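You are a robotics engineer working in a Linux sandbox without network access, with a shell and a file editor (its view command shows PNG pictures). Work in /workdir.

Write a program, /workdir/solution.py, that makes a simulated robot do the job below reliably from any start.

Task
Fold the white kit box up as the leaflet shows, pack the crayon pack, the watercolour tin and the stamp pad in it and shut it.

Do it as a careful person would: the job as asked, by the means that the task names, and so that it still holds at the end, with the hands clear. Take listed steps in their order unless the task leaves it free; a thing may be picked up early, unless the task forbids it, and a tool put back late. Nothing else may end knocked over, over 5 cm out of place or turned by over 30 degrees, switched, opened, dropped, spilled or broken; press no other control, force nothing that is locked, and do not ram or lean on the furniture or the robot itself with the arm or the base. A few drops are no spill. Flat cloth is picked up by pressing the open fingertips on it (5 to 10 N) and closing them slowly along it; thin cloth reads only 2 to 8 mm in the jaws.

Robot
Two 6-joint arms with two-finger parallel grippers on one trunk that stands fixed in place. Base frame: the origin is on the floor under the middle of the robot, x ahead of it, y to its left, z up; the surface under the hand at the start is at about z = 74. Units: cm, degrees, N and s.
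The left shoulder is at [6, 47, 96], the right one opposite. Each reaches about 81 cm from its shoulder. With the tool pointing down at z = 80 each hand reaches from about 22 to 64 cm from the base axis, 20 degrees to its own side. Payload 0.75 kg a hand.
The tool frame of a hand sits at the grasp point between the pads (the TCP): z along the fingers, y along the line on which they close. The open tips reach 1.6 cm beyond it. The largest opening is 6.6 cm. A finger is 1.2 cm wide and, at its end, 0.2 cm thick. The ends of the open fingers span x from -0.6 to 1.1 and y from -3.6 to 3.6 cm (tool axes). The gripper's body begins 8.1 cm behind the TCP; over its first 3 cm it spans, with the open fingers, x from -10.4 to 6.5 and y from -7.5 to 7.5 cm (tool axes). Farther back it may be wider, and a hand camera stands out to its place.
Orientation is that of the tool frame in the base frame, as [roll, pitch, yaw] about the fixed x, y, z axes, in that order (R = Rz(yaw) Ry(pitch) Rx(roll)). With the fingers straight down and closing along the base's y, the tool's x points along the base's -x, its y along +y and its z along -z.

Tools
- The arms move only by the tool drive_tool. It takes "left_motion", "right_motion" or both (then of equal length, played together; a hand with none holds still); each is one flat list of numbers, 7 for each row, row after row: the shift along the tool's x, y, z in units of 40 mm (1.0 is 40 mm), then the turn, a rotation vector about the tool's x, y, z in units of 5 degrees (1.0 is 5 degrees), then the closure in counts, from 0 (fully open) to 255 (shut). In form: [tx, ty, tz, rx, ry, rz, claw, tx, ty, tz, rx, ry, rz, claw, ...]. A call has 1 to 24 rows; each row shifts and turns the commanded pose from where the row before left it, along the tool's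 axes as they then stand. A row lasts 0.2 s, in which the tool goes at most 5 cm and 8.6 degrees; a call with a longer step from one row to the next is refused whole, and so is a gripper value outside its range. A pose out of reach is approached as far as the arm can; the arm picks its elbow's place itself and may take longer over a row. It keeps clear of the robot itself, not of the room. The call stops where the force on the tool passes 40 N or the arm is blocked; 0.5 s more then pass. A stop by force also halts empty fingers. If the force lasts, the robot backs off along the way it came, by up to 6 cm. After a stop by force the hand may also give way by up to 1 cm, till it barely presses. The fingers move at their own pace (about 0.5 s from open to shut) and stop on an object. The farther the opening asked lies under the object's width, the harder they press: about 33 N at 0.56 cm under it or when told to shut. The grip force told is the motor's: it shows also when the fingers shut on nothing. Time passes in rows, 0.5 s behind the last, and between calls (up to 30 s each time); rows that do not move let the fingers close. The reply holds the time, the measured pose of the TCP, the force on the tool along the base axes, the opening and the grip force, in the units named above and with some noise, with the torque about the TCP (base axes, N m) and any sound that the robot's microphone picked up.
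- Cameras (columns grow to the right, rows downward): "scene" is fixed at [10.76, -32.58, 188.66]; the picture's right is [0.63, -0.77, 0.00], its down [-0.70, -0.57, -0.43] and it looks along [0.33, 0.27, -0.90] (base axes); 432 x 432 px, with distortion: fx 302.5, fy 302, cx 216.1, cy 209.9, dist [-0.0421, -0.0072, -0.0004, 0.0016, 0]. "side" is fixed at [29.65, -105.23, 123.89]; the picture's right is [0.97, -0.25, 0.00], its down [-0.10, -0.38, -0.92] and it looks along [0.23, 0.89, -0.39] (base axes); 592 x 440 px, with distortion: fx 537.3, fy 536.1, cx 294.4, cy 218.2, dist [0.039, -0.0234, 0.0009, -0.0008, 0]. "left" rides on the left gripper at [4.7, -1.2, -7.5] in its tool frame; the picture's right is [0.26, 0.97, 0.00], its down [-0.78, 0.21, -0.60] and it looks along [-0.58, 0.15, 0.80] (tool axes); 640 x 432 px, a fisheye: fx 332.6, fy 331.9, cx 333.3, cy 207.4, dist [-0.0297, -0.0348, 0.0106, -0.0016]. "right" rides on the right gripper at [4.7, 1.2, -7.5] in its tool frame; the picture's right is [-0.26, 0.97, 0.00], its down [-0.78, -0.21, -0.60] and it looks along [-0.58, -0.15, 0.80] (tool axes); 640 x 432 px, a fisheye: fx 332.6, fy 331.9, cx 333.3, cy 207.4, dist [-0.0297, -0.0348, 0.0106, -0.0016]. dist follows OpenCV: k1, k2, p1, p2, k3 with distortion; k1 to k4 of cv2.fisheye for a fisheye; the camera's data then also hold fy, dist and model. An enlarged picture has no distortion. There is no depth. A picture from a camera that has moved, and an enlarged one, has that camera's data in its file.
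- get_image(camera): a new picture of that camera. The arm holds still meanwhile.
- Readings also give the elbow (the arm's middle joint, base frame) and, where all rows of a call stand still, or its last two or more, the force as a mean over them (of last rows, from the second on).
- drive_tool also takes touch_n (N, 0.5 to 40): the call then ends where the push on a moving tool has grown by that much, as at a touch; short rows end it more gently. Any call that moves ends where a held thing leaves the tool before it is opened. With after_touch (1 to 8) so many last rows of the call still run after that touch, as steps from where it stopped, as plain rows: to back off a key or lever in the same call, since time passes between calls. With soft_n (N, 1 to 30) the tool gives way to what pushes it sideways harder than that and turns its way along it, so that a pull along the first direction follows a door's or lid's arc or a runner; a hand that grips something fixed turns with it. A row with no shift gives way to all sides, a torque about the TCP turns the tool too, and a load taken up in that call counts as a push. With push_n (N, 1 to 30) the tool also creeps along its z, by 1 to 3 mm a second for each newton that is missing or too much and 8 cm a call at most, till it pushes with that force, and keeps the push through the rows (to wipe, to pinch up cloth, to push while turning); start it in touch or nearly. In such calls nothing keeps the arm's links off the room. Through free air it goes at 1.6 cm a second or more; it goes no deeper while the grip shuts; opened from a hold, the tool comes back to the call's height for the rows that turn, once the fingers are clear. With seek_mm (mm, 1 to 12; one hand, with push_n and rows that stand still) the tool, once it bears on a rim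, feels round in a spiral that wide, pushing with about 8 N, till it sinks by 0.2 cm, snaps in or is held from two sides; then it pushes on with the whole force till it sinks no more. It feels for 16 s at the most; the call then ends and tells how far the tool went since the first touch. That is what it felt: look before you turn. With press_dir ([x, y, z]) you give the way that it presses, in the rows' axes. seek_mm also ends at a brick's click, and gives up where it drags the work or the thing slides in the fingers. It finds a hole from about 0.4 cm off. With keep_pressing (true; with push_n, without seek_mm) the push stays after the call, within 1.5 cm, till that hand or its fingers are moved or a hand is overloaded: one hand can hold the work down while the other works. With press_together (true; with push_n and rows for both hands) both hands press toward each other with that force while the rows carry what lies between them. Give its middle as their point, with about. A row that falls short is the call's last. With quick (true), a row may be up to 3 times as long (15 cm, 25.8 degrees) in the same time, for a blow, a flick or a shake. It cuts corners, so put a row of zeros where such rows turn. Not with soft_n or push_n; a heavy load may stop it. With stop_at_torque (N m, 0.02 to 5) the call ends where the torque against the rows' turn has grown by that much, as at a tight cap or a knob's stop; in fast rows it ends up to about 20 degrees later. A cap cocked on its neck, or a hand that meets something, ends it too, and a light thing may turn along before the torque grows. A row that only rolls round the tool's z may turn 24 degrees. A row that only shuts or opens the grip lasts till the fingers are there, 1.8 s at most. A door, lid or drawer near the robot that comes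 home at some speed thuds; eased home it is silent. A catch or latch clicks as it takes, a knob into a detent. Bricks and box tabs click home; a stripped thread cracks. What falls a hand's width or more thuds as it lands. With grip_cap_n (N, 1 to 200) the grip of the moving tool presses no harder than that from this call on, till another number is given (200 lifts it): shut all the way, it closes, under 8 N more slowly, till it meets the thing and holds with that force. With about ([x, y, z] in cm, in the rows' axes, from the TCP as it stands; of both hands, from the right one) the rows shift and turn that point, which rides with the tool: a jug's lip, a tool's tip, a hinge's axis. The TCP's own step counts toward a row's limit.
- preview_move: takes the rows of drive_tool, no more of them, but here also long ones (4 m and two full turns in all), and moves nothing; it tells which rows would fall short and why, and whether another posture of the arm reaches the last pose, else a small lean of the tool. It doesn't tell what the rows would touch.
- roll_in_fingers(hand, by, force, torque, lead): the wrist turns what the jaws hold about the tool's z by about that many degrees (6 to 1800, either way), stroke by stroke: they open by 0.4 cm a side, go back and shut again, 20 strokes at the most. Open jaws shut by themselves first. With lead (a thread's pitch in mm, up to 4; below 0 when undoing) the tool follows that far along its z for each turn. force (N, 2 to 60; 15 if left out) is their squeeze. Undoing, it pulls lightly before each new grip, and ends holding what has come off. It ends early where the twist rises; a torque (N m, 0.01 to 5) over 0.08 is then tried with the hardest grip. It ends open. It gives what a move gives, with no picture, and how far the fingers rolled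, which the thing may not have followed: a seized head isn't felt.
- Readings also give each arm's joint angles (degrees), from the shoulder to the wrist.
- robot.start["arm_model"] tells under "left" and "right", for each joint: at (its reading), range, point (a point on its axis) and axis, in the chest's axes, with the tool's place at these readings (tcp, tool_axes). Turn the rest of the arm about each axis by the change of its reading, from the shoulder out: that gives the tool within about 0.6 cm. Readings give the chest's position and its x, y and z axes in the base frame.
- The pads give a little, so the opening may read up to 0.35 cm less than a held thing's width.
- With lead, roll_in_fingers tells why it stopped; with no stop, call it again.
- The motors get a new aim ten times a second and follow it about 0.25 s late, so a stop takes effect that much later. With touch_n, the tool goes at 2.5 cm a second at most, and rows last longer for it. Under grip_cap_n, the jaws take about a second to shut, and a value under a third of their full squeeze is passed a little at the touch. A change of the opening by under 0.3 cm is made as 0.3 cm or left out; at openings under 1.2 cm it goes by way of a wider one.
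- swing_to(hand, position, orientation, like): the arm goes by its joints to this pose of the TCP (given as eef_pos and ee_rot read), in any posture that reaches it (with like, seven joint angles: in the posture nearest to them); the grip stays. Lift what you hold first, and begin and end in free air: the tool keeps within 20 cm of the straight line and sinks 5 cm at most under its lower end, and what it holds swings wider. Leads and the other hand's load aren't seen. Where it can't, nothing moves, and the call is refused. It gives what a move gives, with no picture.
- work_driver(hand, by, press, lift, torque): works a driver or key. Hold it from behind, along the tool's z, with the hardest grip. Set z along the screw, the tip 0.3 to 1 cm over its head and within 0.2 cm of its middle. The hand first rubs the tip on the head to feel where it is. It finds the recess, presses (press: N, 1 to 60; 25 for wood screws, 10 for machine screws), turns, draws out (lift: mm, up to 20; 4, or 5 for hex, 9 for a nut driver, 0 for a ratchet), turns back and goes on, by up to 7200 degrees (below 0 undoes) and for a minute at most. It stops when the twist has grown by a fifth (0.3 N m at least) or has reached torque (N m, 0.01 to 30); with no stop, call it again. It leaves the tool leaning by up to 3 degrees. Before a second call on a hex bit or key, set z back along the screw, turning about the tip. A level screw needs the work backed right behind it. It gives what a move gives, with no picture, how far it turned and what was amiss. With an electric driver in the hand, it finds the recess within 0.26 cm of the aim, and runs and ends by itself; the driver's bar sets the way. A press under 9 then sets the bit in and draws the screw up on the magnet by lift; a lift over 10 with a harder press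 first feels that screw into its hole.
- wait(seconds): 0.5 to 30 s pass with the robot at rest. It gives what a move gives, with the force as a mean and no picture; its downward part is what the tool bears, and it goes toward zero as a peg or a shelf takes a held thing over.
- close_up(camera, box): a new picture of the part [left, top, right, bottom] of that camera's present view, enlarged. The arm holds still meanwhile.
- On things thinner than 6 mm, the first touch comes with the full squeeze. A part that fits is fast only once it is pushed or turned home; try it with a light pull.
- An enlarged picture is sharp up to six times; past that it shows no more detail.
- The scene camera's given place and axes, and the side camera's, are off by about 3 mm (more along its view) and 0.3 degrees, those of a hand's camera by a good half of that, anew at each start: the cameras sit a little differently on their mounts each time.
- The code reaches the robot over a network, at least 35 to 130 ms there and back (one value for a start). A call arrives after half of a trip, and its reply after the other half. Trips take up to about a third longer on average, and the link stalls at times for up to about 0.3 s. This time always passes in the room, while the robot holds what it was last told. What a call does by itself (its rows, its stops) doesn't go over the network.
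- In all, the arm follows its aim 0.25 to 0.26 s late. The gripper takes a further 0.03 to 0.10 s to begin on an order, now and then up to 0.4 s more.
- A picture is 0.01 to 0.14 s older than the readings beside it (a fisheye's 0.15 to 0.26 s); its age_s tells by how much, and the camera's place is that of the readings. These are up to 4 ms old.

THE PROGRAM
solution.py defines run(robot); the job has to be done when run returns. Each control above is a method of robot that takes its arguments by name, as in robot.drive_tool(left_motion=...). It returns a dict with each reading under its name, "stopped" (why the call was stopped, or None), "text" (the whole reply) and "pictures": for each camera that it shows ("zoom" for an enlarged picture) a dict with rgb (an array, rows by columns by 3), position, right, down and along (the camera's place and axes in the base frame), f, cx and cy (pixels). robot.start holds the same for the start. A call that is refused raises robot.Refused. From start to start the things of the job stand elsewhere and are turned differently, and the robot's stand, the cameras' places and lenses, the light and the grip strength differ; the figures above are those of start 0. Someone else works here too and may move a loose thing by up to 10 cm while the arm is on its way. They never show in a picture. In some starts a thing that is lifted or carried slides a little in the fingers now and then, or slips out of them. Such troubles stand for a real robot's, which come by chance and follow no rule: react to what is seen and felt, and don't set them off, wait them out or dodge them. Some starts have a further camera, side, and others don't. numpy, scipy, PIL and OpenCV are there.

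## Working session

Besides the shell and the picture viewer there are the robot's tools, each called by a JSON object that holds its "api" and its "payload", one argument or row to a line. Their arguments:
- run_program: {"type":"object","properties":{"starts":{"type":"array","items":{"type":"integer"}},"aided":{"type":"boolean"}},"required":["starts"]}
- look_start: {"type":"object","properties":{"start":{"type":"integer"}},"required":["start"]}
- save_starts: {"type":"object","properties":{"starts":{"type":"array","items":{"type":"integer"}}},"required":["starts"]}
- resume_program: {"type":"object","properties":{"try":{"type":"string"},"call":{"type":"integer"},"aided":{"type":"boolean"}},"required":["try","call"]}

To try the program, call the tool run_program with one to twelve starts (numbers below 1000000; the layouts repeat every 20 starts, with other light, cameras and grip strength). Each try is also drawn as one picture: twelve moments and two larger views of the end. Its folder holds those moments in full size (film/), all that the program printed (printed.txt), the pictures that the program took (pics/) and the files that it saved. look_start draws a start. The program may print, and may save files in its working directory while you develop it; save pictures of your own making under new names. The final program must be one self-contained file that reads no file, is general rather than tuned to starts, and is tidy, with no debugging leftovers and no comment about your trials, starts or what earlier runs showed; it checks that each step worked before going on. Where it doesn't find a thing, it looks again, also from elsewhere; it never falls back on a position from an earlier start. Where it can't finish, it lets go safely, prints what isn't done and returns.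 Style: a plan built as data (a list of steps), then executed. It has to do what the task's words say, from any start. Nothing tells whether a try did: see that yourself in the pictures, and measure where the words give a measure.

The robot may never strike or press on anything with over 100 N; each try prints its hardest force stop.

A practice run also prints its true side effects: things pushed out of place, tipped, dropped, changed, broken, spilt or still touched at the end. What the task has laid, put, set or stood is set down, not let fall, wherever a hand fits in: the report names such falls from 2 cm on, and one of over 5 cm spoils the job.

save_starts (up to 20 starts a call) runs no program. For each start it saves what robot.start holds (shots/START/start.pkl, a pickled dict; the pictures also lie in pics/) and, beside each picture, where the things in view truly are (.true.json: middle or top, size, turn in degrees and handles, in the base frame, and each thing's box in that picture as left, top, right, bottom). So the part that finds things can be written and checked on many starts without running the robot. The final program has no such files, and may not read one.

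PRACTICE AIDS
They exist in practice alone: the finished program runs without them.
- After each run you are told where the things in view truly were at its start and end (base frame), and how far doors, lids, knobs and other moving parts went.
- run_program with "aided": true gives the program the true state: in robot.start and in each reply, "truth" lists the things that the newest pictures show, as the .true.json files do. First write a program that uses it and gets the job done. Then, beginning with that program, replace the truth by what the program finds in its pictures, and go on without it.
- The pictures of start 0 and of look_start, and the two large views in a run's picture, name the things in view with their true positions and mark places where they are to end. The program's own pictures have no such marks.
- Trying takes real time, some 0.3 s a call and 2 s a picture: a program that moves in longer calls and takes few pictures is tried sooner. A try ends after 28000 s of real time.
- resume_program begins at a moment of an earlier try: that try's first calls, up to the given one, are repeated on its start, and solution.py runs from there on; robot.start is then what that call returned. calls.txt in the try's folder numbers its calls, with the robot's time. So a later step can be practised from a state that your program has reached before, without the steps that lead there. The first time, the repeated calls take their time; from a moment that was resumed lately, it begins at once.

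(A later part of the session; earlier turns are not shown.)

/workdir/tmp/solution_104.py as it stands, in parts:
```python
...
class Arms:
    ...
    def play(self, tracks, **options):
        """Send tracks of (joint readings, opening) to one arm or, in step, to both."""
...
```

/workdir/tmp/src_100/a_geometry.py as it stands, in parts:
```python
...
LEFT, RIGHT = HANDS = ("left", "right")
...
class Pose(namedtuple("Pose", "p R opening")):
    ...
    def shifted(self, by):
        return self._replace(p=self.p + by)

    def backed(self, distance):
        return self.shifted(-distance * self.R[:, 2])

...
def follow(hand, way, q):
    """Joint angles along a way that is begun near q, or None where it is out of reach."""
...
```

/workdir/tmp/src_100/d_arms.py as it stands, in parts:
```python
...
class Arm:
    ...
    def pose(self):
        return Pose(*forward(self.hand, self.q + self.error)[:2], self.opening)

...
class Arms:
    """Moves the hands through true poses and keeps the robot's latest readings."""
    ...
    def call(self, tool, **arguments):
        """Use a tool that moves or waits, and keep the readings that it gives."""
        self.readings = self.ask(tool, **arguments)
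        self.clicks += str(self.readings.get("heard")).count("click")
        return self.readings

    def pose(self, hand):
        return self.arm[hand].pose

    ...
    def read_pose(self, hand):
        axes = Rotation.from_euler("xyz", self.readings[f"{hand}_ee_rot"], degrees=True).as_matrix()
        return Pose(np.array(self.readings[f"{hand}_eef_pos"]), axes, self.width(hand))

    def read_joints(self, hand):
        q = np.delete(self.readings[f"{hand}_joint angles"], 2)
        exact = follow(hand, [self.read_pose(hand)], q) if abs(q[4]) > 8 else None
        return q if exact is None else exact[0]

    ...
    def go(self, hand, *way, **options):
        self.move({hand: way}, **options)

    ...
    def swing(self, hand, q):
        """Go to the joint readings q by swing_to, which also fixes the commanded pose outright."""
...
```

```bash
cd /workdir && cp tmp/solution_104.py solution.py; cat dev/hook.py; grep "~" runs/103_start48/printed.txt | cut -c1-170 | tail -22; sed -n 194,228p src/e_steps.py
```

```text
# ================================================================ development hook
import sys, pickle, traceback, os, time
np.set_printoptions(suppress=True, linewidth=200, precision=2)
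TRUTH = {'right side': ('near', (-12.06, 0), (-9.4, 0)), 'left side': ('far', (12.06, 0), (9.4, 0)),
         'right front ear': ('near front ear', (-12.05, 10.76), (-12.12, 7.82)), 'right back ear': ('near back ear', (-12.05, -10.76), (-12.12, -7.82)),
         'left front ear': ('far front ear', (12.05, 10.76), (12.12, 7.82)), 'left back ear': ('far back ear', (12.05, -10.76), (12.12, -7.82)),
         'front wall': ('front', (0, 10.82), (0, 8.15)), 'wall top': ('top', (0, 13.8), (0, 13.46)), 'inner wall': ('inner', (0, 16.74), (0, 14.12)),
         'back wall': ('back', (0, -10.82), (0, -8.15)), 'lid': ('lid', (0, -21.14), (0, -13.47)),
         'right lid wing': ('near wing', (-11, -21.47), (-8.95, -21.15)), 'left lid wing': ('far wing', (11, -21.47), (8.95, -21.15))}
BACK_EARS = ['near back ear', 'far back ear']
SHORT = {n: ''.join(w[0] for w in n.split()).upper() if ' ' in n else n for n in CREASES}


def from_truth(truth, fresh, expected=None):
    a = {**(expected.angles if expected else {}), **{(TRUTH[n][0] if n in TRUTH else 'flap'): t['now'] for n, t in truth.items() if 'now' in t and n in fresh}}
    m = Box([0, 0, 0], np.eye(3), a); A = []; B = []
    def chain(k): return k == 'base' or (any(TRUTH.get(n, [0])[0] == k for n in fresh) and chain(BLANK.panels[k].parent))
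    for n in fresh:
        t = truth[n]
        if n == 'white kit box' and 'centre' in t and t.get('size', [0, 0, 0])[2] < 0.5: A.append(np.zeros(3)); B.append(t['centre'])
        if n in TRUTH:
            k, ce, pv = TRUTH[n]
            if chain(BLANK.panels[k].parent) and 'pivot' in t: A.append(m.point(k, *pv)); B.append(t['pivot'])
            if chain(k) and 'centre' in t: A.append(m.point(k, *ce)); B.append(t['centre'])
    if len(A) < 3: return None
    A = np.array(A); B = np.array(B, float)
    R = Rotation.align_vectors(B - B.mean(0), A - A.mean(0))[0].as_matrix()
    return Box(B.mean(0) - R @ A.mean(0), R, a)


def brief(b, o=None):
    return (f"{np.round(b.middle, 1)} th {b.heading:.0f} up {np.round(np.degrees(np.arcsin(b.axes[2, :2])))} "
            + ' '.join(f'{SHORT[k]}={v:.0f}' for k, v in b.angles.items() if abs(v - (o.angles[k] if o else 0)) > 1.9))


class Spy:
    """counts calls and gathers the truth"""
    def __init__(s, robot):
        s.robot, s.start, s.Refused = robot, robot.start, robot.Refused
        s.n, s.truth, s.fresh, s.shots, s.t = 0, {}, [], [], 0
    def __getattr__(s, tool):
        def call(**k):
            try: r = getattr(s.robot, tool)(**k)
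            except s.Refused as e: print('  REFUSED', tool, str(e)[:200]); raise
            s.n += 1; s.t = r.get('t', s.t)
            if tool in ('get_image', 'close_up'):
                p = dict(next(iter(r['pictures'].values()))); name = f"v{s.n:04d}_{k['camera']}.png"
                if PICTURES: cv2.imwrite(name, p['rgb'][..., ::-1])
                p['rgb'] = name; s.shots.append((k['camera'], p, k.get('box')))
                for t in r.get('truth') or []:
                    n = t['name'].replace('white kit box ', ''); s.truth[n] = t
                    if n not in s.fresh: s.fresh.append(n)
            else:
                s.fresh, s.shots = [], []
                extra = [l for l in r['text'].split('\n') if not re.match(r'(t:|left_|right_|chest|left joints|right joints|stops so far|$)', l)]
                if extra: print(f'  [{s.n}] TXT', ' | '.join(extra)[:200])
            return r
        return call


def hands_line(job, box):
    out = ''
    for h in HANDS:
        r = job.arms.reached(h)
        if hand_gap(h, r, box.points()) < 1.5:
            out += f" | {h[0].upper()} {np.round(box.local(r.tip), 1)} e{np.round(box.axes.T @ (r.tip - job.arms.pose(h).tip), 1)} F{np.round(box.axes.T @ job.arms.readings[h + '_force']).astype(int)} w{job.arms.width(h)}"
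    return out


LOG = []
_see = Job.see


def shoot(job, box, hands):
    for cam in ('scene', 'side'):
        c = job.arms.robot.cams.get(cam)
        if c is None: continue
        P = box.points() if box else np.array([[25, -40, 74], [65, 20, 74], [25, 40, 74], [65, -40, 74.]])
        d = P - c['position']; q = np.c_[d @ c['right'], d @ c['down']] / (d @ c['along'])[:, None] * c['f'] + [c['cx'], c['cy']]
        m = 5 * c['f'] / (d @ c['along']).mean(); H, W = c['rgb'].shape[:2]
        lo, hi = np.clip(q.min(0) - m, 0, [W, H]), np.clip(q.max(0) + m, 0, [W, H])
        job.arms.robot.close_up(camera=cam, box=[int(x) for x in (*lo, *hi)])
    for h in hands: job.arms.robot.get_image(camera=h)


def entry(job, **more):
    spy = job.arms.robot
    LOG.append(dict(n=spy.n, step=STATE['step'], shots=list(spy.shots), truth=dict(spy.truth), fresh=list(spy.fresh), joints={h: job.arms.read_joints(h) for h in HANDS},
                    error={h: job.arms.arm[h].error.copy() for h in HANDS}, grips=[tuple(g) for g in job.grips.values()],
                    readings={k: v for k, v in job.arms.readings.items() if k not in ('pictures', 'truth', 'arm_model')}, **more))
    spy.shots = []


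plain = lambda b: b and (b.middle, b.axes, b.angles)
SHOWN = [None]


def dev_see(job, expected=None, hands=(), lost=False):
    spy = job.arms.robot; expected = expected or job.box
    if type(spy.robot).__name__ == 'Fake':
        job.box = spy.robot.see(expected, lost, job); return job.box
    failure, before = None, freeze({k: v for k, v in vars(job.eyes).items() if k in ('errors', 'covariance', 'box', 'white')})
    try: _see(job, expected, hands, lost)
    except Setback as e: failure = e
    true = from_truth(spy.truth, spy.fresh, job.box) if spy.truth else None
    if MODE == 'truth' and true: job.box, failure = true, None
    caller = sys._getframe(1).f_code.co_name; shown = true or job.box; F = job.eyes.last[0]
    line = f'[{spy.n}] {spy.t:.0f}s {caller}: {brief(shown, SHOWN[0])}{hands_line(job, job.box)}'
    if true:
        bad = {SHORT[k]: round(job.box.angles[k] - v) for k, v in true.angles.items() if abs(job.box.angles[k] - v) > 6}
        off, turn = job.box.middle - true.middle, angle_between(job.box.axes, true.axes)
        if bad or np.linalg.norm(off) > 0.9 or turn > 3: line += f" ## off {np.round(off, 1)} {turn:.0f}d {' '.join(f'{k}{v:+d}' for k, v in bad.items())}"
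    if failure or F.found.sum() < 0.72 * F.seen.sum(): line += f" ## {'LOST' if failure else 'weak'} {F.found.sum():.0f}/{F.seen.sum():.0f}"
    print(line, flush=True); SHOWN[0] = shown
    entry(job, caller=caller, hands=list(hands), lost=lost, true=plain(true), expected=plain(expected), found=plain(job.box), eyes=before)
    if failure: raise failure
    return job.box


_find = Job.find


def goods_truth(goods, t):
    return block(goods).placed(*t['centre'][:2], t['yaw'], t['centre'][2] - goods.size[2] / 2 - TABLE - CARD / 2)


def dev_find(job, goods, expected=None, spread=GOODS_SPREAD):
    spy = job.arms.robot
    if type(spy.robot).__name__ == 'Fake':
        job.lying[goods] = expected or goods_truth(goods, spy.robot.truth[goods.name]); return job.lying[goods]
    failure, before = None, freeze({k: v for k, v in vars(job.eyes).items() if k in ('errors', 'covariance', 'box', 'white')})
    try: _find(job, goods, expected, spread)
    except Setback as e: failure = e
    t = spy.truth.get(goods.name); true = t and goods_truth(goods, t); F = job.eyes.last[0]; got = F.state
    print(f'[{spy.n}] {spy.t:.0f}s {goods.name}: {np.round(got.middle, 1)} {got.heading:.0f} in box {np.round(job.box.local(got.middle), 1)} {F.found.sum():.0f}/{F.seen.sum():.0f} views {len(spy.shots)}', 'LOST' if failure else '',
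          f'tilt {t["tilt"]} fresh {goods.name in spy.fresh} off {np.round(got.middle - true.middle, 1)} {wrap(2 * (got.heading - true.heading)) / 2:.0f}' if t else '', f'w{job.arms.width(LEFT)}', flush=True)
    entry(job, caller='find', goods=goods.name, hands=[LEFT], spread=spread, true=plain(job.box), expected=plain(expected), found=plain(got), eyes=before)
    if failure: raise failure
    return job.lying[goods]


Job.see, Job.find = dev_see, dev_find
STATE = {'step': 0}


def freeze(x):
    if isinstance(x, Box): return ('Box', x.middle, x.axes, x.angles, next((tuple(g) for g in (TIN, CRAYONS, PAD) if block(g).shape is x.shape), None))
    if isinstance(x, (Pose, Grip)): return (type(x).__name__, *x)
    if isinstance(x, dict): return {(('Goods', *k) if isinstance(k, Goods) else k): freeze(v) for k, v in x.items()}
    return x.copy() if isinstance(x, np.ndarray) else x


def thaw(x):
    if isinstance(x, tuple) and x and isinstance(x[0], str):
        if x[0] == 'Box': return Box(*x[1:4], block(Goods(*x[4])).shape if x[4] else BLANK)
        if x[0] in ('Pose', 'Goods', 'Grip'): return globals()[x[0]](*x[1:])
    if isinstance(x, dict): return {thaw(k): thaw(v) for k, v in x.items()}
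    return x


def mark(job, key):
    spy = job.arms.robot
    MARKS[key] = pickle.loads(pickle.dumps(dict(n=spy.n, truth=spy.truth, cams=spy.cams, arm={h: freeze(vars(a)) for h, a in job.arms.arm.items()}, clicks=job.arms.clicks,
                      readings={k: v for k, v in job.arms.readings.items() if k not in ('pictures', 'truth')},
                      job=freeze({k: v for k, v in vars(job).items() if k not in ('arms', 'eyes')}), eyes=freeze({k: v for k, v in vars(job.eyes).items() if k not in ('arms', 'last', 'fixed')}))))
    print(f'== mark {key} call {spy.n} t {spy.t:.0f}', flush=True)


MARKS = {}


def where():
    tb = sys.exc_info()[2]
    while tb.tb_next: tb = tb.tb_next
    L = tb.tb_frame.f_locals
    print('   ', {k: (np.round(v[-1]) if k == 'q' and v is not None and np.ndim(v) == 2 else v) for k, v in L.items() if k in ('q', 'joints', 'hand', 'needed')}, L['best'][0] if 'best' in L else '')


def run(robot):
    old = sys.stdout; sys.stdout = open('out.txt', 'w'); spy = Spy(robot); t0 = time.time()
    try:
        first = 0
        if RESUME and (robot.start['t'] > 0 or type(robot).__name__ == 'Fake'):
            MARKS.update(pickle.load(open(RESUME[0] + '/marks.pkl', 'rb'))); s = MARKS[RESUME[1]]
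            spy.start = {**s['readings'], 'pictures': s['cams']}; job = Job(spy)
            spy.n, spy.truth, spy.cams, job.arms.clicks = s['n'], s['truth'], s['cams'], s['clicks']
            for h in HANDS: vars(job.arms.arm[h]).update(thaw(s['arm'][h]))
            vars(job).update(thaw(s['job'])); vars(job.eyes).update(thaw(s['eyes']))
            for k in [k for k, v in MARKS.items() if v['n'] > s['n']]: del MARKS[k]
            first = RESUME[1] if isinstance(RESUME[1], int) else len(PLAN)
        else:
            spy.cams = {k: v for k, v in robot.start['pictures'].items() if k in ('scene', 'side')}
            job = Job(spy); job.search(lambda: job.see(lost=True))
        for number in range(first, min(len(PLAN), LAST)):
            STATE['step'] = number; mark(job, number); print('==', PLAN[number].name)
            if not carry_out(job, PLAN[number]):
                print('NOT DONE', PLAN[number].name); break
        else:
            if first < min(len(PLAN), LAST): mark(job, min(len(PLAN), LAST))
            if 'extra' in globals(): extra(job)
        print('END', brief(job.box), 'real', round(time.time() - t0))
    except Exception:
        traceback.print_exc(file=sys.stdout, limit=-4); where()
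    finally:
        pickle.dump(MARKS, open('marks.pkl', 'wb')); pickle.dump(LOG, open('log.pkl', 'wb'))
        sys.stdout.close(); sys.stdout = old
def drag(job, place):
    """Slide the flat blank under two fingertips, stroke by stroke; the right one goes on pressing."""
    arms, goal = job.arms, job.box.placed(*place)
    spots = {LEFT: [(2, 14), (2, 10), (-3, 10)], RIGHT: [(0, -28), (-4, -26), (-4, -21)]}
    forces, contacts = {LEFT: 15, RIGHT: 7}, {}

    def finger(box, spot, axes):
        return tool_at(box(*spot, CARD), axes)

    def land(hand):
        options = [(spot, aim(40 * MIRROR[hand], dip)) for spot in spots[hand] for dip in (78, 68, 58)]
        states = [job.box, *job.box.until(goal, 2)]
        contacts[hand] = first_easy(
            options, lambda option: way_ease(hand, [finger(box, *option) for box in states]), 1.0)
        job.approach({hand: lambda box: [finger(box, *contacts[hand]).shifted(Z * up) for up in (7, 0)]})
        arms.press({hand: finger(job.box, *contacts[hand])}, forces[hand])

    for hand in HANDS:
        land(hand)
    for _ in range(14):
        touched = {hand: job.box.local(arms.reached(hand).tip) for hand in HANDS}
        shifts = {hand: (goal(*spot) - job.box(*spot)) * [1, 1, 0] for hand, spot in touched.items()}
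        longest = max(np.linalg.norm(shift) for shift in shifts.values())
        if longest < 0.5:
            return arms.lift([LEFT], 7)
        slipped = [hand for hand in HANDS if np.linalg.norm(touched[hand][:2] - contacts[hand][0]) > 4]
        if slipped:
            arms.lift(slipped[:1], 5)
            land(slipped[0])
            continue
        share = min(1.0, 7 / longest)
        arms.move({hand: [arms.pose(hand).shifted(shift * share)] for hand, shift in shifts.items()}, pace=1.2)
        job.see(job.box.toward(goal, share))
    raise Setback("the blank does not follow the fingers")
```

```bash
cd /workdir && grep "~" runs/103_start48/out.txt | cut -c1-150 | tail -18; echo; for f in runs/09[1-3]*/out.txt runs/101*/out.txt; do n=$(sed -n '/== shut the lid/,$p' $f | grep -c "held thing"); m=$(grep -c "held thing" $f); echo -n "$(basename $(dirname $f)):$n/$m "; done; echo; python3 - <<'EOF'
import glob,re,collections
c=collections.Counter()
for f in glob.glob('/workdir/runs/09[1-3]*/out.txt'):
    step=''
    for l in open(f):
        if l.startswith('== ') and not l.startswith('== mark'): step=l[3:].strip()
        if 'held thing' in l: c[step]+=1
print(c)
EOF
```

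```text
  ~737 go back=87 lid=53 flap=89 edge [ 6.3 11.6] L [-0.1  3.6 14.1] e [0.1 0.2 0. ] [1. 1. 6.]
  ~740 go back=87 lid=71 flap=80 edge [8.2 7. ] L [-0.1  5.8 10.1] e [ 0.1 -0.1  0.1] [ 1. -1.  4.]
  ~743 go back=87 lid=78 flap=78 edge [8.5 5.2] L [-0.   6.3  8.3] e [ 0.2 -0.   0. ] [-0. -0.  5.]
  ~746 go back=88 lid=82 flap=68 edge [9.2 4.2] L [-0.   6.5  7.6] e [ 0.1  0.  -0.1] [-5.  5.  2.]
  ~749 go back=90 lid=81 flap=64 edge [9.6 4.1] L [-0.1  7.7  7.3] e [ 0.   0.  -0.2] [-6.  6.  1.]
  ~752 go back=90 lid=85 flap=48 edge [10.5  3.4] L [-0.1  7.6  5.6] e [ 0.1 -0.2  0.1] [-0. -1.  8.]
  ~755 go back=91 lid=83 flap=58 edge [10.   3.2] L [-0.1  7.8  5.8] e [0.8 0.  1.8] [-7. 12. 24.]
  ~759 go back=83 lid=59 flap=87 edge [ 6.2 11.2] L [-0.3  3.3 13.9] e [ 0.2  0.2 -0.1] [-8.  9.  0.]
  ~762 go back=83 lid=59 flap=87 edge [ 6.2 11.2] L [-0.3  3.3 13.9] e [ 0.2  0.2 -0.1] [-7.  8.  1.]
  ~765 go back=86 lid=73 flap=101 edge [6.5 6.3] L [-0.4  5.4  9.8] e [ 0.2  0.1 -0.1] [0. 1. 4.]
  ~768 go back=86 lid=79 flap=100 edge [6.7 4.5] L [-0.2  5.9  8.1] e [ 0.3  0.1 -0.1] [2. 1. 4.]
  ~771 go back=87 lid=82 flap=93 edge [7.2 3.8] L [-0.3  6.1  7.8] e [ 0.3 -0.   0.2] [-0.  2. -4.]
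  ~774 go back=87 lid=83 flap=93 edge [7.2 3.4] L [-0.5  7.5  7.5] e [ 0.1 -0.1  0. ] [-7.  6.  2.]
  ~777 go back=87 lid=88 flap=90 edge [7.2 1.8] L [-0.4  7.6  5.5] e [ 0.2 -0.1  0. ] [ 1. -2.  4.]
  ~780 go back=88 lid=94 flap=86 edge [7.1 0.2] L [-0.3  7.1  4. ] e [0.3 0.1 0. ] [ 1. -0.  5.]

091_start0:0/1 091_start1:0/1 091_start10:0/3 091_start2:0/0 091_start3:0/0 091_start4:0/2 091_start5:0/2 091_start6:0/1 092_start2:0/2 092_start27:0/1 092_start28:0/2 092_start31:0/1 092_start32:0/0 092_start34:0/0 092_start35:0/2 092_start37:0/1 092_start38:0/4 093_start21:0/0 093_start24:0/1 093_start26:0/1 093_start27:0/1 093_start28:0/1 093_start29:0/4 093_start32:0/0 093_start33:0/3 101_start48:0/1 
Counter({'roll the inner wall over': 31, 'pack the crayon pack': 1, 'pack the stamp pad': 1, 'crease the inner wall as a handle': 1})
```

```bash
cd /workdir && cat src/a_geometry.py src/b_box.py src/c_vision.py src/d_arms.py > solution.py && cat >> solution.py <<'EOF'


def run(robot):
    arms = Arms(robot); r = robot.start
    start = {h: arms.read_pose(h) for h in HANDS}; q0 = {h: arms.read_joints(h) for h in HANDS}; z = 0
    for up in (0, 2, 1.5, -1, -1, -0.75, -0.75, -0.5):
        z += up
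        arms.call('drive_tool', **{h + '_motion': [*map(float, start[h].R.T @ [0, 0, up / 8]), 0, 0, 0, 0 if h == 'right' else 170] * 2 for h in HANDS})
        print(z, *(f"{h[0]} lead {np.round(follow(h, [start[h].shifted(Z * z)], q0[h])[0] - arms.read_joints(h), 2)[1:3]} dq {np.round(arms.read_joints(h) - q0[h], 1)[1:3]}" for h in HANDS))
EOF
```

```text
(no output)
```

{"api": "resume_program", "payload": {
  "try": "105_start64",
  "call": 722
}}

```text
start 64: the program ran to its end; ended at 976 s after 8 calls; force stops 0; side effects: kit box lid is still touched; kit box flap is still touched; picture: runs/110_start64/film.png
truly, at the start (base frame, cm): white kit box middle [39.1, -1.5, 74.1], turned -159.0 degrees; crayon pack middle [36.7, 34.2, 75.4], turned -100.0 degrees; white kit box inside top [39.1, -1.6, 74.3], turned -159.0 degrees; watercolour tin middle [45.7, 32.1, 75.4], turned -105.0 degrees; stamp pad middle [54.6, 29.9, 75.5], turned -99.0 degrees; white kit box right side middle [27.8, -5.8, 74.1], turned to 0.0 degrees (shut 90.0, open 0.0); white kit box right front ear middle [24.0, 4.3, 74.1], turned to -0.0 degrees (shut 90.0, open 0.0); white kit box front wall middle [35.2, 8.6, 74.1], turned to -0.0 degrees (shut 90.0, open 0.0); goods board middle [45.7, 32.1, 74.3], turned -103.0 degrees; white kit box wall top middle [34.2, 11.4, 74.1], turned to -0.0 degrees (shut 90.0, open 0.0); white kit box inner wall middle [33.1, 14.2, 74.1], turned to -0.0 degrees (shut 90.0, open 0.0); white kit box right back ear middle [31.6, -15.8, 74.1], turned to 0.0 degrees (shut 90.0, open 0.0); white kit box back wall middle [42.9, -11.6, 74.1], turned to -0.0 degrees (shut 90.0, open 0.0); white kit box left side middle [50.3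, 2.8, 74.1], turned to 0.0 degrees (shut 90.0, open 0.0); white kit box left front ear middle [46.5, 12.9, 74.1], turned to -0.0 degrees (shut 90.0, open 0.0); white kit box left back ear middle [54.2, -7.2, 74.1], turned to 0.0 degrees (shut 90.0, open 0.0)
truly, at the end (base frame, cm): white kit box middle [39.8, 1.8, 74.1], turned 180.0 degrees; crayon pack middle [36.4, 2.3, 75.1], turned -91.0 degrees; watercolour tin middle [43.6, 2.4, 75.1], turned -90.0 degrees; stamp pad middle [39.8, 2.3, 76.9], turned -88.0 degrees; white kit box lid flap middle [39.8, 9.3, 81.1], turned to 72.6 degrees (shut 90.0, open 0.0); white kit box wall top middle [39.8, 9.6, 79.5], turned to 79.7 degrees (shut 90.0, open 0.0); white kit box lid middle [39.8, 0.8, 81.2], turned to 80.0 degrees (shut 90.0, open 0.0); white kit box inner wall middle [39.8, 9.3, 77.0], turned to 99.4 degrees (shut 90.0, open 0.0); white kit box front wall middle [39.8, 10.0, 76.8], turned to 89.6 degrees (shut 90.0, open 0.0); white kit box back wall middle [39.8, -6.5, 76.8], turned to 86.5 degrees (shut 90.0, open 0.0); white kit box right front ear middle [33.3, 9.6, 76.9], turned to 89.7 degrees (shut 90.0, open 0.0); white kit box right back ear middle [33.3, -6.0, 76.9], turned to 89.3 degrees (shut 90.0, open 0.0); white kit box right lid wing middle [31.3, 1.6, 79.3], turned to 101.6 degrees (shut 90.0, open 0.0); white kit box left side middle [49.2, 1.8, 76.8], turned to 89.7 degrees (shut 90.0, open 0.0); white kit box right side middle [30.4, 1.8, 76.8], turned to 88.7 degrees (shut 90.0, open 0.0); goods board middle [45.6, 32.1, 74.3], turned -103.0 degrees
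truly, parts that move: white kit box right side turns from 90 (shut) to 0 (open) degrees: 0 at the start, 0 to 88.7 on the way, 88.7 at the end; white kit box right front ear turns from 90 (shut) to 0 (open) degrees: -0 at the start, -0 to 89.7 on the way, 89.7 at the end; white kit box front wall turns from 90 (shut) to 0 (open) degrees: -0 at the start, -0 to 89.6 on the way, 89.6 at the end; white kit box wall top turns from 90 (shut) to 0 (open) degrees: -0 at the start, -0 to 79.7 on the way, 79.7 at the end; white kit box inner wall turns from 90 (shut) to 0 (open) degrees: -0 at the start, -0 to 99.4 on the way, 99.4 at the end; white kit box right back ear turns from 90 (shut) to 0 (open) degrees: 0 at the start, 0 to 93.7 on the way, 89.3 at the end; white kit box back wall turns from 90 (shut) to 0 (open) degrees: -0 at the start, -0 to 87.4 on the way, 86.5 at the end; white kit box left side turns from 90 (shut) to 0 (open) degrees: 0 at the start, 0 to 89.7 on the way, 89.7 at the end
0 l lead [-0.    0.03] dq [ 0. -0.] r lead [-0.02  0.01] dq [ 0. -0.]
2 l lead [-1.94 -0.06] dq [-0.8 -0.1] r lead [-1.49 -0.11] dq [-1.1 -0. ]
3.5 l lead [-1.67 -0.33] dq [-3.  -0.1] r lead [-1.49 -0.37] dq [-2.9 -0.1]
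2.5 l lead [-0.38 -0.05] dq [-3.  -0.2] r lead [-0.29 -0.14] dq [-2.9 -0.1]
1.5 l lead [0.47 0.13] dq [-2.5 -0.2] r lead [0.79 0.01] dq [-2.7 -0.1]
0.75 l lead [0.47 0.28] dq [-1.5 -0.3] r lead [0.74 0.09] dq [-1.7 -0.1]
0.0 l lead [0.54 0.24] dq [-0.5 -0.2] r lead [0.76 0.1 ] dq [-0.8 -0.1]
-0.5 l lead [0.7  0.26] dq [ 0.  -0.3] r lead [1.16 0.02] dq [-0.5 -0. ]
```

```bash
cd /workdir && cat src/a_geometry.py src/b_box.py src/c_vision.py src/d_arms.py > solution.py && cat >> solution.py <<'EOF'


def run(robot):
    arms = Arms(robot); h = RIGHT
    arms.go(h, arms.pose(h).backed(6).shifted(Z * 3)); arms.go(LEFT, arms.pose(LEFT).backed(6).shifted(Z * 3))
    q = arms.arm[h].q.copy()
    def raw(hand, up, **k):
        arms.call('drive_tool', **{hand + '_motion': [*map(float, arms.read_pose(hand).R.T @ [0, 0, up / 12]), 0, 0, 0, 0] * 3}, **k)
    def band(tag, start):
        z, out = 0, []
        for up in (4, -4):
            z += up; raw(h, up)
            out.append(np.round(follow(h, [start.shifted(Z * z)], q)[0] - arms.read_joints(h), 2)[1:3])
        print(tag, 'up', out[0], 'down', out[1])
    for last in (3, -3):
        arms.swing(h, q); band('after swing', arms.arm[h].sent)
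        if last < 0: raw(h, 6)
        raw(h, last); before = arms.read_joints(h)
        for up in (4, -4, 4):
            raw(LEFT, up, touch_n=0.5)
            if arms.readings['stopped']: break
        print(last, arms.readings['stopped'], 'R moved', np.round(arms.read_joints(h) - before, 2)[1:3])
        band('after stop', arms.read_pose(h))
        arms.swing(h, q); raw(h, 6 if last < 0 else 0.01); raw(h, last); before = arms.read_joints(h)
        for up in (4, -4, 4) if last > 0 else (-4, 4):
            raw(h, up, touch_n=0.5)
            if arms.readings['stopped']: break
        print('own', up, arms.readings['stopped'], np.round(arms.read_joints(h) - before, 2)[1:3])
        band('after own stop', arms.read_pose(h))
EOF
```

```text
(no output)
```

{"api": "resume_program", "payload": {
  "try": "105_start64",
  "call": 722
}}

```text
start 64: the program ran to its end; ended at 1006 s after 31 calls; force stops 0; side effects: none; picture: runs/111_start64/film.png
truly, at the start (base frame, cm): white kit box middle [39.1, -1.5, 74.1], turned -159.0 degrees; crayon pack middle [36.7, 34.2, 75.4], turned -100.0 degrees; white kit box inside top [39.1, -1.6, 74.3], turned -159.0 degrees; watercolour tin middle [45.7, 32.1, 75.4], turned -105.0 degrees; stamp pad middle [54.6, 29.9, 75.5], turned -99.0 degrees; white kit box right side middle [27.8, -5.8, 74.1], turned to 0.0 degrees (shut 90.0, open 0.0); white kit box right front ear middle [24.0, 4.3, 74.1], turned to -0.0 degrees (shut 90.0, open 0.0); white kit box front wall middle [35.2, 8.6, 74.1], turned to -0.0 degrees (shut 90.0, open 0.0); goods board middle [45.7, 32.1, 74.3], turned -103.0 degrees; white kit box wall top middle [34.2, 11.4, 74.1], turned to -0.0 degrees (shut 90.0,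 open 0.0); white kit box inner wall middle [33.1, 14.2, 74.1], turned to -0.0 degrees (shut 90.0, open 0.0); white kit box right back ear middle [31.6, -15.8, 74.1], turned to 0.0 degrees (shut 90.0, open 0.0); white kit box back wall middle [42.9, -11.6, 74.1], turned to -0.0 degrees (shut 90.0, open 0.0); white kit box left side middle [50.3, 2.8, 74.1], turned to 0.0 degrees (shut 90.0, open 0.0); white kit box left front ear middle [46.5, 12.9, 74.1], turned to -0.0 degrees (shut 90.0, open 0.0); white kit box left back ear middle [54.2, -7.2, 74.1], turned to 0.0 degrees (shut 90.0, open 0.0)
truly, at the end (base frame, cm): white kit box middle [39.6, 2.3, 74.1], turned -180.0 degrees; crayon pack middle [36.2, 2.6, 75.1], turned -90.0 degrees; watercolour tin middle [43.3, 2.8, 75.1], turned -89.0 degrees; stamp pad middle [39.5, 2.7, 76.9], turned -87.0 degrees; white kit box lid flap middle [39.5, 9.2, 80.6], turned to 93.0 degrees (shut 90.0, open 0.0); white kit box wall top middle [39.5, 10.2, 79.5], turned to 79.7 degrees (shut 90.0, open 0.0); white kit box back wall middle [39.6, -6.0, 76.8], turned to 86.6 degrees (shut 90.0, open 0.0); white kit box lid middle [39.6, 1.3, 81.1], turned to 80.7 degrees (shut 90.0, open 0.0); white kit box front wall middle [39.5, 10.5, 76.8], turned to 89.5 degrees (shut 90.0, open 0.0); white kit box inner wall middle [39.5, 9.8, 77.0], turned to 99.4 degrees (shut 90.0, open 0.0); white kit box right back ear middle [33.1, -5.6, 76.9], turned to 89.3 degrees (shut 90.0, open 0.0); white kit box right front ear middle [33.0, 10.1, 76.9], turned to 89.6 degrees (shut 90.0, open 0.0); white kit box right lid wing middle [31.0, 2.0, 79.2], turned to 101.8 degrees (shut 90.0, open 0.0); white kit box left side middle [49.0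, 2.4, 76.8], turned to 89.7 degrees (shut 90.0, open 0.0); white kit box right side middle [30.1, 2.3, 76.8], turned to 88.7 degrees (shut 90.0, open 0.0); goods board middle [45.6, 32.1, 74.3], turned -103.0 degrees
truly, parts that move: white kit box right side turns from 90 (shut) to 0 (open) degrees: 0 at the start, 0 to 88.7 on the way, 88.7 at the end; white kit box right front ear turns from 90 (shut) to 0 (open) degrees: -0 at the start, -0 to 89.6 on the way, 89.6 at the end; white kit box front wall turns from 90 (shut) to 0 (open) degrees: -0 at the start, -0 to 89.6 on the way, 89.5 at the end; white kit box wall top turns from 90 (shut) to 0 (open) degrees: -0 at the start, -0 to 79.7 on the way, 79.7 at the end; white kit box inner wall turns from 90 (shut) to 0 (open) degrees: -0 at the start, -0 to 99.4 on the way, 99.4 at the end; white kit box right back ear turns from 90 (shut) to 0 (open) degrees: 0 at the start, 0 to 93.7 on the way, 89.3 at the end; white kit box back wall turns from 90 (shut) to 0 (open) degrees: -0 at the start, -0 to 87.4 on the way, 86.6 at the end; white kit box left side turns from 90 (shut) to 0 (open) degrees: 0 at the start, 0 to 89.7 on the way, 89.7 at the end
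after swing up [-2.52 -0.6 ] down [-0.55  0.89]
3 stopped in row 1 (left hand): the force on the tool changed by as much as was asked; the commanded pose now lies on the row's line, as far along as the tool got R moved [-0.05 -0.04]
after stop up [-1.2  -0.66] down [0.77 0.21]
own -4 stopped in row 1 (right hand): the force on the tool changed by as much as was asked; the commanded pose now lies on the row's line, as far along as the tool got [-3.74 -2.54]
after own stop up [-1.15 -1.11] down [ 0.85 -0.35]
after swing up [-2.23 -1.21] down [-0.52  0.28]
-3 stopped in row 1 (left hand): the force on the tool changed by as much as was asked; the commanded pose now lies on the row's line, as far along as the tool got R moved [-0.01  0.12]
after stop up [-1.3  -0.76] down [0.7  0.32]
own 4 stopped in row 1 (right hand): the force on the tool changed by as much as was asked; the commanded pose now lies on the row's line, as far along as the tool got [4.45 2.08]
after own stop up [-1.42 -0.05] down [0.54 1.24]
```

```bash
cd /workdir && cp tmp/solution_104.py solution.py
sed -n 396,526p src/e_steps.py; for r in 092_start38 093_start29; do sed -n '/== roll the inner/,/== raise the lid/p' runs/$r/out.txt | sed 's/; the commanded.*//' | cut -c1-190 | grep -v "approach" | head -16; echo; done
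```

```text
def rolled(box, front, slope):
    """The box with its front wall at an angle, and the inner wall sloping down from that by so much."""
    return box.folded(front=front, inner=180 + slope - front - box.angles["top"])


def tip_height(job, hand):
    return job.box.local(job.arms.reached(hand).tip)[2]


def rock_inner_wall(job):
    """Press on the inner wall and rock it across the ears; tell whether the side walls have come upright."""
    arms = job.arms
    for _ in range(8):
        arms.bear({LEFT: 16})
        arms.wait(2.5)
        slope = np.interp(tip_height(job, LEFT), [4.5, 7.0], [26, -10])
        box = job.see(rolled(job.box, job.box.angles["front"], slope), [LEFT])
        upright = max(box.angles["near"], box.angles["far"]) > 88 and tip_height(job, LEFT) < 5.7
        at = box.local(arms.reached(LEFT).tip)[1]
        stroke, room = (0.4, at < 6.4) if box.angles["front"] > 81 else (-0.4, at > 4.6)
        if upright and box.angles["front"] > 74 or not room:
            break
        arms.go(LEFT, arms.pose(LEFT).shifted(box.direction(0, stroke)))
    return upright


def push_inner_wall(job):
    """The left fingertips raise the front wall by the inner wall, and press this down on the ears.

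    The ears stand too high as long as the side walls lean out. These right themselves only while the
    inner wall slides across the ears, so it lands on them with the front wall not yet upright.
    """
    arms = job.arms

    def finger(box):
        return tool_at(box.point("inner", 6.0, 18.1, -CARD / 2), aim(box.heading - 108, 44), 0.0, UNDERSIDE)

    def rolling(box, lag):
        slope = sum(box.angles[name] for name in ("front", "top", "inner")) - 180
        stages = [rolled(box, front - lag, max(slope, angle)) for front, angle in ((59, -58), (68, -32), (71, -10))]
        return [finger(box).shifted(-2.5 * box.frame("inner")[0][:, 2]), *map(finger, (box, *stages))]

    for lag in (0, 2, 7, 12):
        job.approach({LEFT: partial(rolling, lag=lag)})
        arms.go(LEFT, *rolling(job.box, lag)[1:], pace=0.9)
        job.box = job.box.folded(front=75, top=8)
        if rock_inner_wall(job):
            return
        arms.lift([LEFT], 1.5)
        sprung = job.box.folded(front=50, top=5, inner=68, near=80, far=80)
        arms.go(LEFT, *rolling(sprung, lag)[-2::-1], pace=1.5)
        job.see(sprung, [LEFT])
    raise Setback("the inner wall does not go down")


def straddle_wall(job):
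    """The right jaws come down over the front wall and fold the inner wall against it.

    They close before they press, or the inner fingertip would slide off the sloping wall.
    """
    arms = job.arms

    def straddle(box, inside, outside, height):
        axes = rot(box.direction(0, 1), -9) @ tool_axes(-Z, box.direction(0, -1))
        return tool_at(box(-5.4, (inside + outside) / 2, height), axes, outside - inside)

    for _ in range(3):
        job.approach({RIGHT: lambda box: [straddle(box, 6.0, 10.9, height) for height in (9, 4, 2)]})
        arms.settle({RIGHT: straddle(job.box, 6.0, 10.9, 6.8)})
        pressing_at, box = tip_height(job, LEFT), job.see(hands=[RIGHT])
        height = np.interp(box.angles["front"], [75, 84], [5.0, 4.5])
        arms.go(RIGHT, straddle(box, 6.0, 10.9, 6.8), straddle(box, 6.0, 10.9, height), pace=0.5)
        if pressing_at - tip_height(job, LEFT) < 0.6:
            break
        # The left fingertips have sunk, so the box has slid from under them since it was seen.
        arms.lift([RIGHT], 4)
    for inside, outside, force in ((5.9, 9.4, 2), (5.9, 8.9, 5), (5.9, 8.6, 8), (6.0, 8.45, 10), (6.2, 8.35, 10),
                                   (6.5, 8.3, 10), (6.8, 8.3, 10)):
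        if force == 10 and arms.arm[LEFT].force:
            arms.lift([LEFT], 2.5)
        arms.arm[RIGHT].force, height = force, np.clip(tip_height(job, RIGHT), 3.6, height)
        arms.go(RIGHT, straddle(box, inside, outside, height), pace=0.5)
        arms.wait(1)
    arms.jaws([RIGHT], 0.0)
    if not (0.5 < arms.width(RIGHT) < 1.9 and tip_height(job, RIGHT) < 4.5):
        raise Setback("the jaws do not get down over the inner wall")


def press_home(job):
    """The left fingers press the wall's top while the right jaws squeeze and ease, till the tabs click."""
    arms = job.arms

    def on_ridge(box):
        return tool_at(box(5.5, 7.8, 5.8), aim(box.heading - 97, 20), 0.0, KNUCKLE)

    arms.go(LEFT, on_ridge(job.box).shifted(Z * 2.5))
    box, clicks = job.see(job.box.folded(LATCHED, top=52, inner=126), HANDS), arms.clicks
    arms.press({LEFT: on_ridge(box)}, 12)
    for force in (16, 18, 20, 20, 22, 22, 24, 24, 26, 26, 26, 26):
        arms.bear({LEFT: force})
        arms.jaws([RIGHT], 1.4)
        arms.wait(3)
        arms.jaws([RIGHT], 0.0)
        arms.wait(1)
        if arms.clicks >= clicks + 2:
            break
    arms.bear({LEFT: 6})
    arms.jaws([RIGHT], 3.5)
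    arms.lift([RIGHT], 8)
    arms.lift([LEFT], 6)
    job.park()


def roll_over(job):
    """Roll the inner wall over the front ears and press it home; unless the tabs hold it, the wall springs back."""
    hold_base(job)
    try:
        push_inner_wall(job)
        straddle_wall(job)
    except Setback:
        job.box = job.box.folded(front=51, top=5, inner=77, near=80, far=80)
        raise
    press_home(job)
    box = job.see(job.box.folded(LATCHED, top=70, inner=110), HANDS)
    job.box = box.folded(LATCHED) if box.angles["front"] > 80 else box.folded(top=45, inner=52)


# ---------------------------------------------------------------- the steps: the lid

RIDGE = (0, 7.7, 5.6)  # the middle of the front wall's top

== roll the inner wall over
[311] 451s rock_inner_wall: [38.3 -2.6 74.1] th 12 up [-0.  0.] front=67 top=12 inner=91 far=79 | L [6.2 5.9 6.6] e[-0.   0.2 -0.7] F[ 2 -2 17] w0.0 | R [ 0.1 -1.2  0.3] e[ 0.2 -0.1 -0.1] F[
[317] 457s rock_inner_wall: [38.2 -2.6 74.1] th 12 up [-0.  0.] front=80 inner=94 near=83 NFE=100 far=83 FFE=104 | L [6.3 5.3 6.1] e[-0.  -0.  -0.2] F[-1  2 18] w0.0 | R [ 0.2 -1.2  0.3] e[ 
[323] 462s rock_inner_wall: [38.2 -2.6 74.1] th 12 up [0. 0.] front=85 near=86 NFE=107 far=87 FFE=112 | L [5.9 4.8 5.7] e[-0.2 -0.2 -0.2] F[-3  1 20] w0.0 | R [ 0.1 -1.2  0.3] e[ 0.2 -0.1 -0
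[329] 467s rock_inner_wall: [38.2 -2.6 74.1] th 12 up [-0.  0.] front=73 inner=108 near=90 NFE=89 far=90 FFE=89 | L [5.9 5.5 5.3] e[-0.   0.1 -0.4] F[-2 -1 13] w0.0 | R [ 0.1 -1.2  0.3] e[ 0
[342] 488s straddle_wall: [38.3 -2.6 74.2] th 12 up [-0. -0.]  | L [6.1 5.5 5. ] e[-0.1  0.1 -0.5] F[-1 -3 14] w0.0
  [353] TXT stopped in row 3 (right hand): the held thing left the tool
  [354] TXT stopped in row 1 (right hand): the held thing left the tool
  [355] TXT stopped in row 1 (right hand): the held thing left the tool
  [358] TXT stopped in row 1 (right hand): the held thing left the tool
  ~365 jaws 90 49 124 88 88 90 90 d[-0.1 -0.7]  R -5.5 8.1 3.1 w1.1 F5
[370] 520s press_home: [38.1 -2.9 74.2] th 12 up [ 0. -0.] front=90 top=57 inner=122 back=16 far=88 | R [-5.6  7.7  2.9] e[-0.2 -0.1 -0.5] F[-3 -4  2] w0.81
  [387] TXT heard: click, click
[403] 571s roll_over: [38.2 -3.  74.2] th 12 up [0. 0.] top=79 inner=100 lid=-2 NW=1 FBE=90 ## off [-0.2  0.6 -0. ] 0d top-9 inner+19 NFE+6
[407] 571s carry_out: [38.2 -3.  74.2] th 12 up [0. 0.] 
== mark 8 call 407 t 571

== roll the inner wall over
[334] 476s rock_inner_wall: [38.1 -2.3 74.1] th 11 up [-0.  0.] front=72 top=12 inner=90 | L [6.1 5.8 6.7] e[ 0.   0.4 -0.9] F[ 5 -4 16] w0.0 | R [-0.3 -0.8  0.3] e[-0.2  0.1 -0.1] F[ 3  2 1
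[340] 482s rock_inner_wall: [38.1 -2.3 74.1] th 11 up [-0. -0.] front=87 inner=92 near=84 NFE=107 far=84 FFE=107 | L [5.8 5.2 5.8] e[-0.2 -0.1 -0.4] F[-3  1 16] w0.0 | R [-0.2 -0.8  0.3] e[-
[346] 487s rock_inner_wall: [38.1 -2.3 74.1] th 11 up [-0.  0.] front=81 inner=98 NFE=98 FFE=99 | L [5.8 5.5 5.9] e[-0.1 -0.  -0.1] F[-2 -2 21] w0.0 | R [-0.3 -0.8  0.3] e[-0.2  0.1 -0.1] F[
[352] 492s rock_inner_wall: [38.1 -2.3 74.1] th 11 up [-0.  0.] front=75 inner=107 near=88 NFE=88 far=88 FFE=88 | L [5.8 5.7 6.1] e[-0.2  0.  -0.2] F[ 0 -3 16] w0.0 | R [-0.2 -0.8  0.4] e[-0
[358] 497s rock_inner_wall: [38.1 -2.3 74.1] th 11 up [-0.  0.] front=77 inner=111 | L [5.6 5.1 5.1] e[-0.3 -0.4 -0.2] F[-3 -2 18] w0.0 | R [-0.2 -0.8  0.4] e[-0.2  0.1 -0.1] F[ 1  3 19] w0.
[371] 517s straddle_wall: [37.5  0.4 74.2] th 15 up [-0. -0.]  | L [5.7 2.7 3.3] e[-0.5  0.3 -1.9] F[-1 -2  9] w0.0 | R [-5.6  8.4  6.1] e[ 0.  -0.1 -0.6] F[ 6 10 -2] w4.85 ## off [-0.2 -0. 
  [380] TXT stopped in row 1 (right hand): the held thing left the tool
  ~390 jaws 90 29 127 87 87 90 90 d[ 0.1 -0.1]  R -5.7 7.4 4.0 w1.4 F5
roll the inner wall over: the jaws do not get down over the inner wall
[404] 564s <lambda>: [37.4  0.4 74.1] th 15 up [-0.  0.] front=52 inner=76 back=18 lid=-2 near=79 NFE=86 far=81 FFE=87 ## off [-0.2  0.   0. ] 0d top-7 inner+8
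[417] 579s take: [37.5  0.4 74.1] th 15 up [-0. -0.]  | L [10.   0.1  3. ] e[ 0.2  0.  -0.1] F[ 4 -2  5] w0.18 ## off [-0.2 -0.   0. ] 0d top-7 inner+8
[426] 592s bring: [38.3 -2.2 74.1] th 12 up [0. 0.] lid=-2 flap=0 ## off [-0.2  0.   0. ] 0d top-7 inner+8
[446] 620s rock_inner_wall: [38.3 -2.1 74.1] th 12 up [0. 0.] front=65 top=14 inner=95 far=82 | L [5.9 5.7 6.5] e[ 0.1 -0.  -0.3] F[ 0 -1 17] w0.0 | R [-0.2 -1.1  0.4] e[-0.1  0.1 -0. ] F[ 4
[452] 625s rock_inner_wall: [38.3 -2.1 74.1] th 12 up [0. 0.] front=70 top=16 inner=104 near=90 NFE=90 far=91 FFE=92 | L [5.5 5.3 5.5] e[-0.4 -0.  -0.7] F[-3  2 16] w0.0 | R [-0.2 -1.   0.3]
[458] 630s rock_inner_wall: [38.3 -2.1 74.1] th 12 up [0. 0.]  | L [5.4 4.6 5.3] e[-0.2 -0.3 -0.2] F[ 1 -2 19] w0.0 | R [-0.1 -1.2  0.3] e[-0.1  0.1 -0. ] F[ 3  2 18] w0.0 ## off [-0.1  0.1 
```

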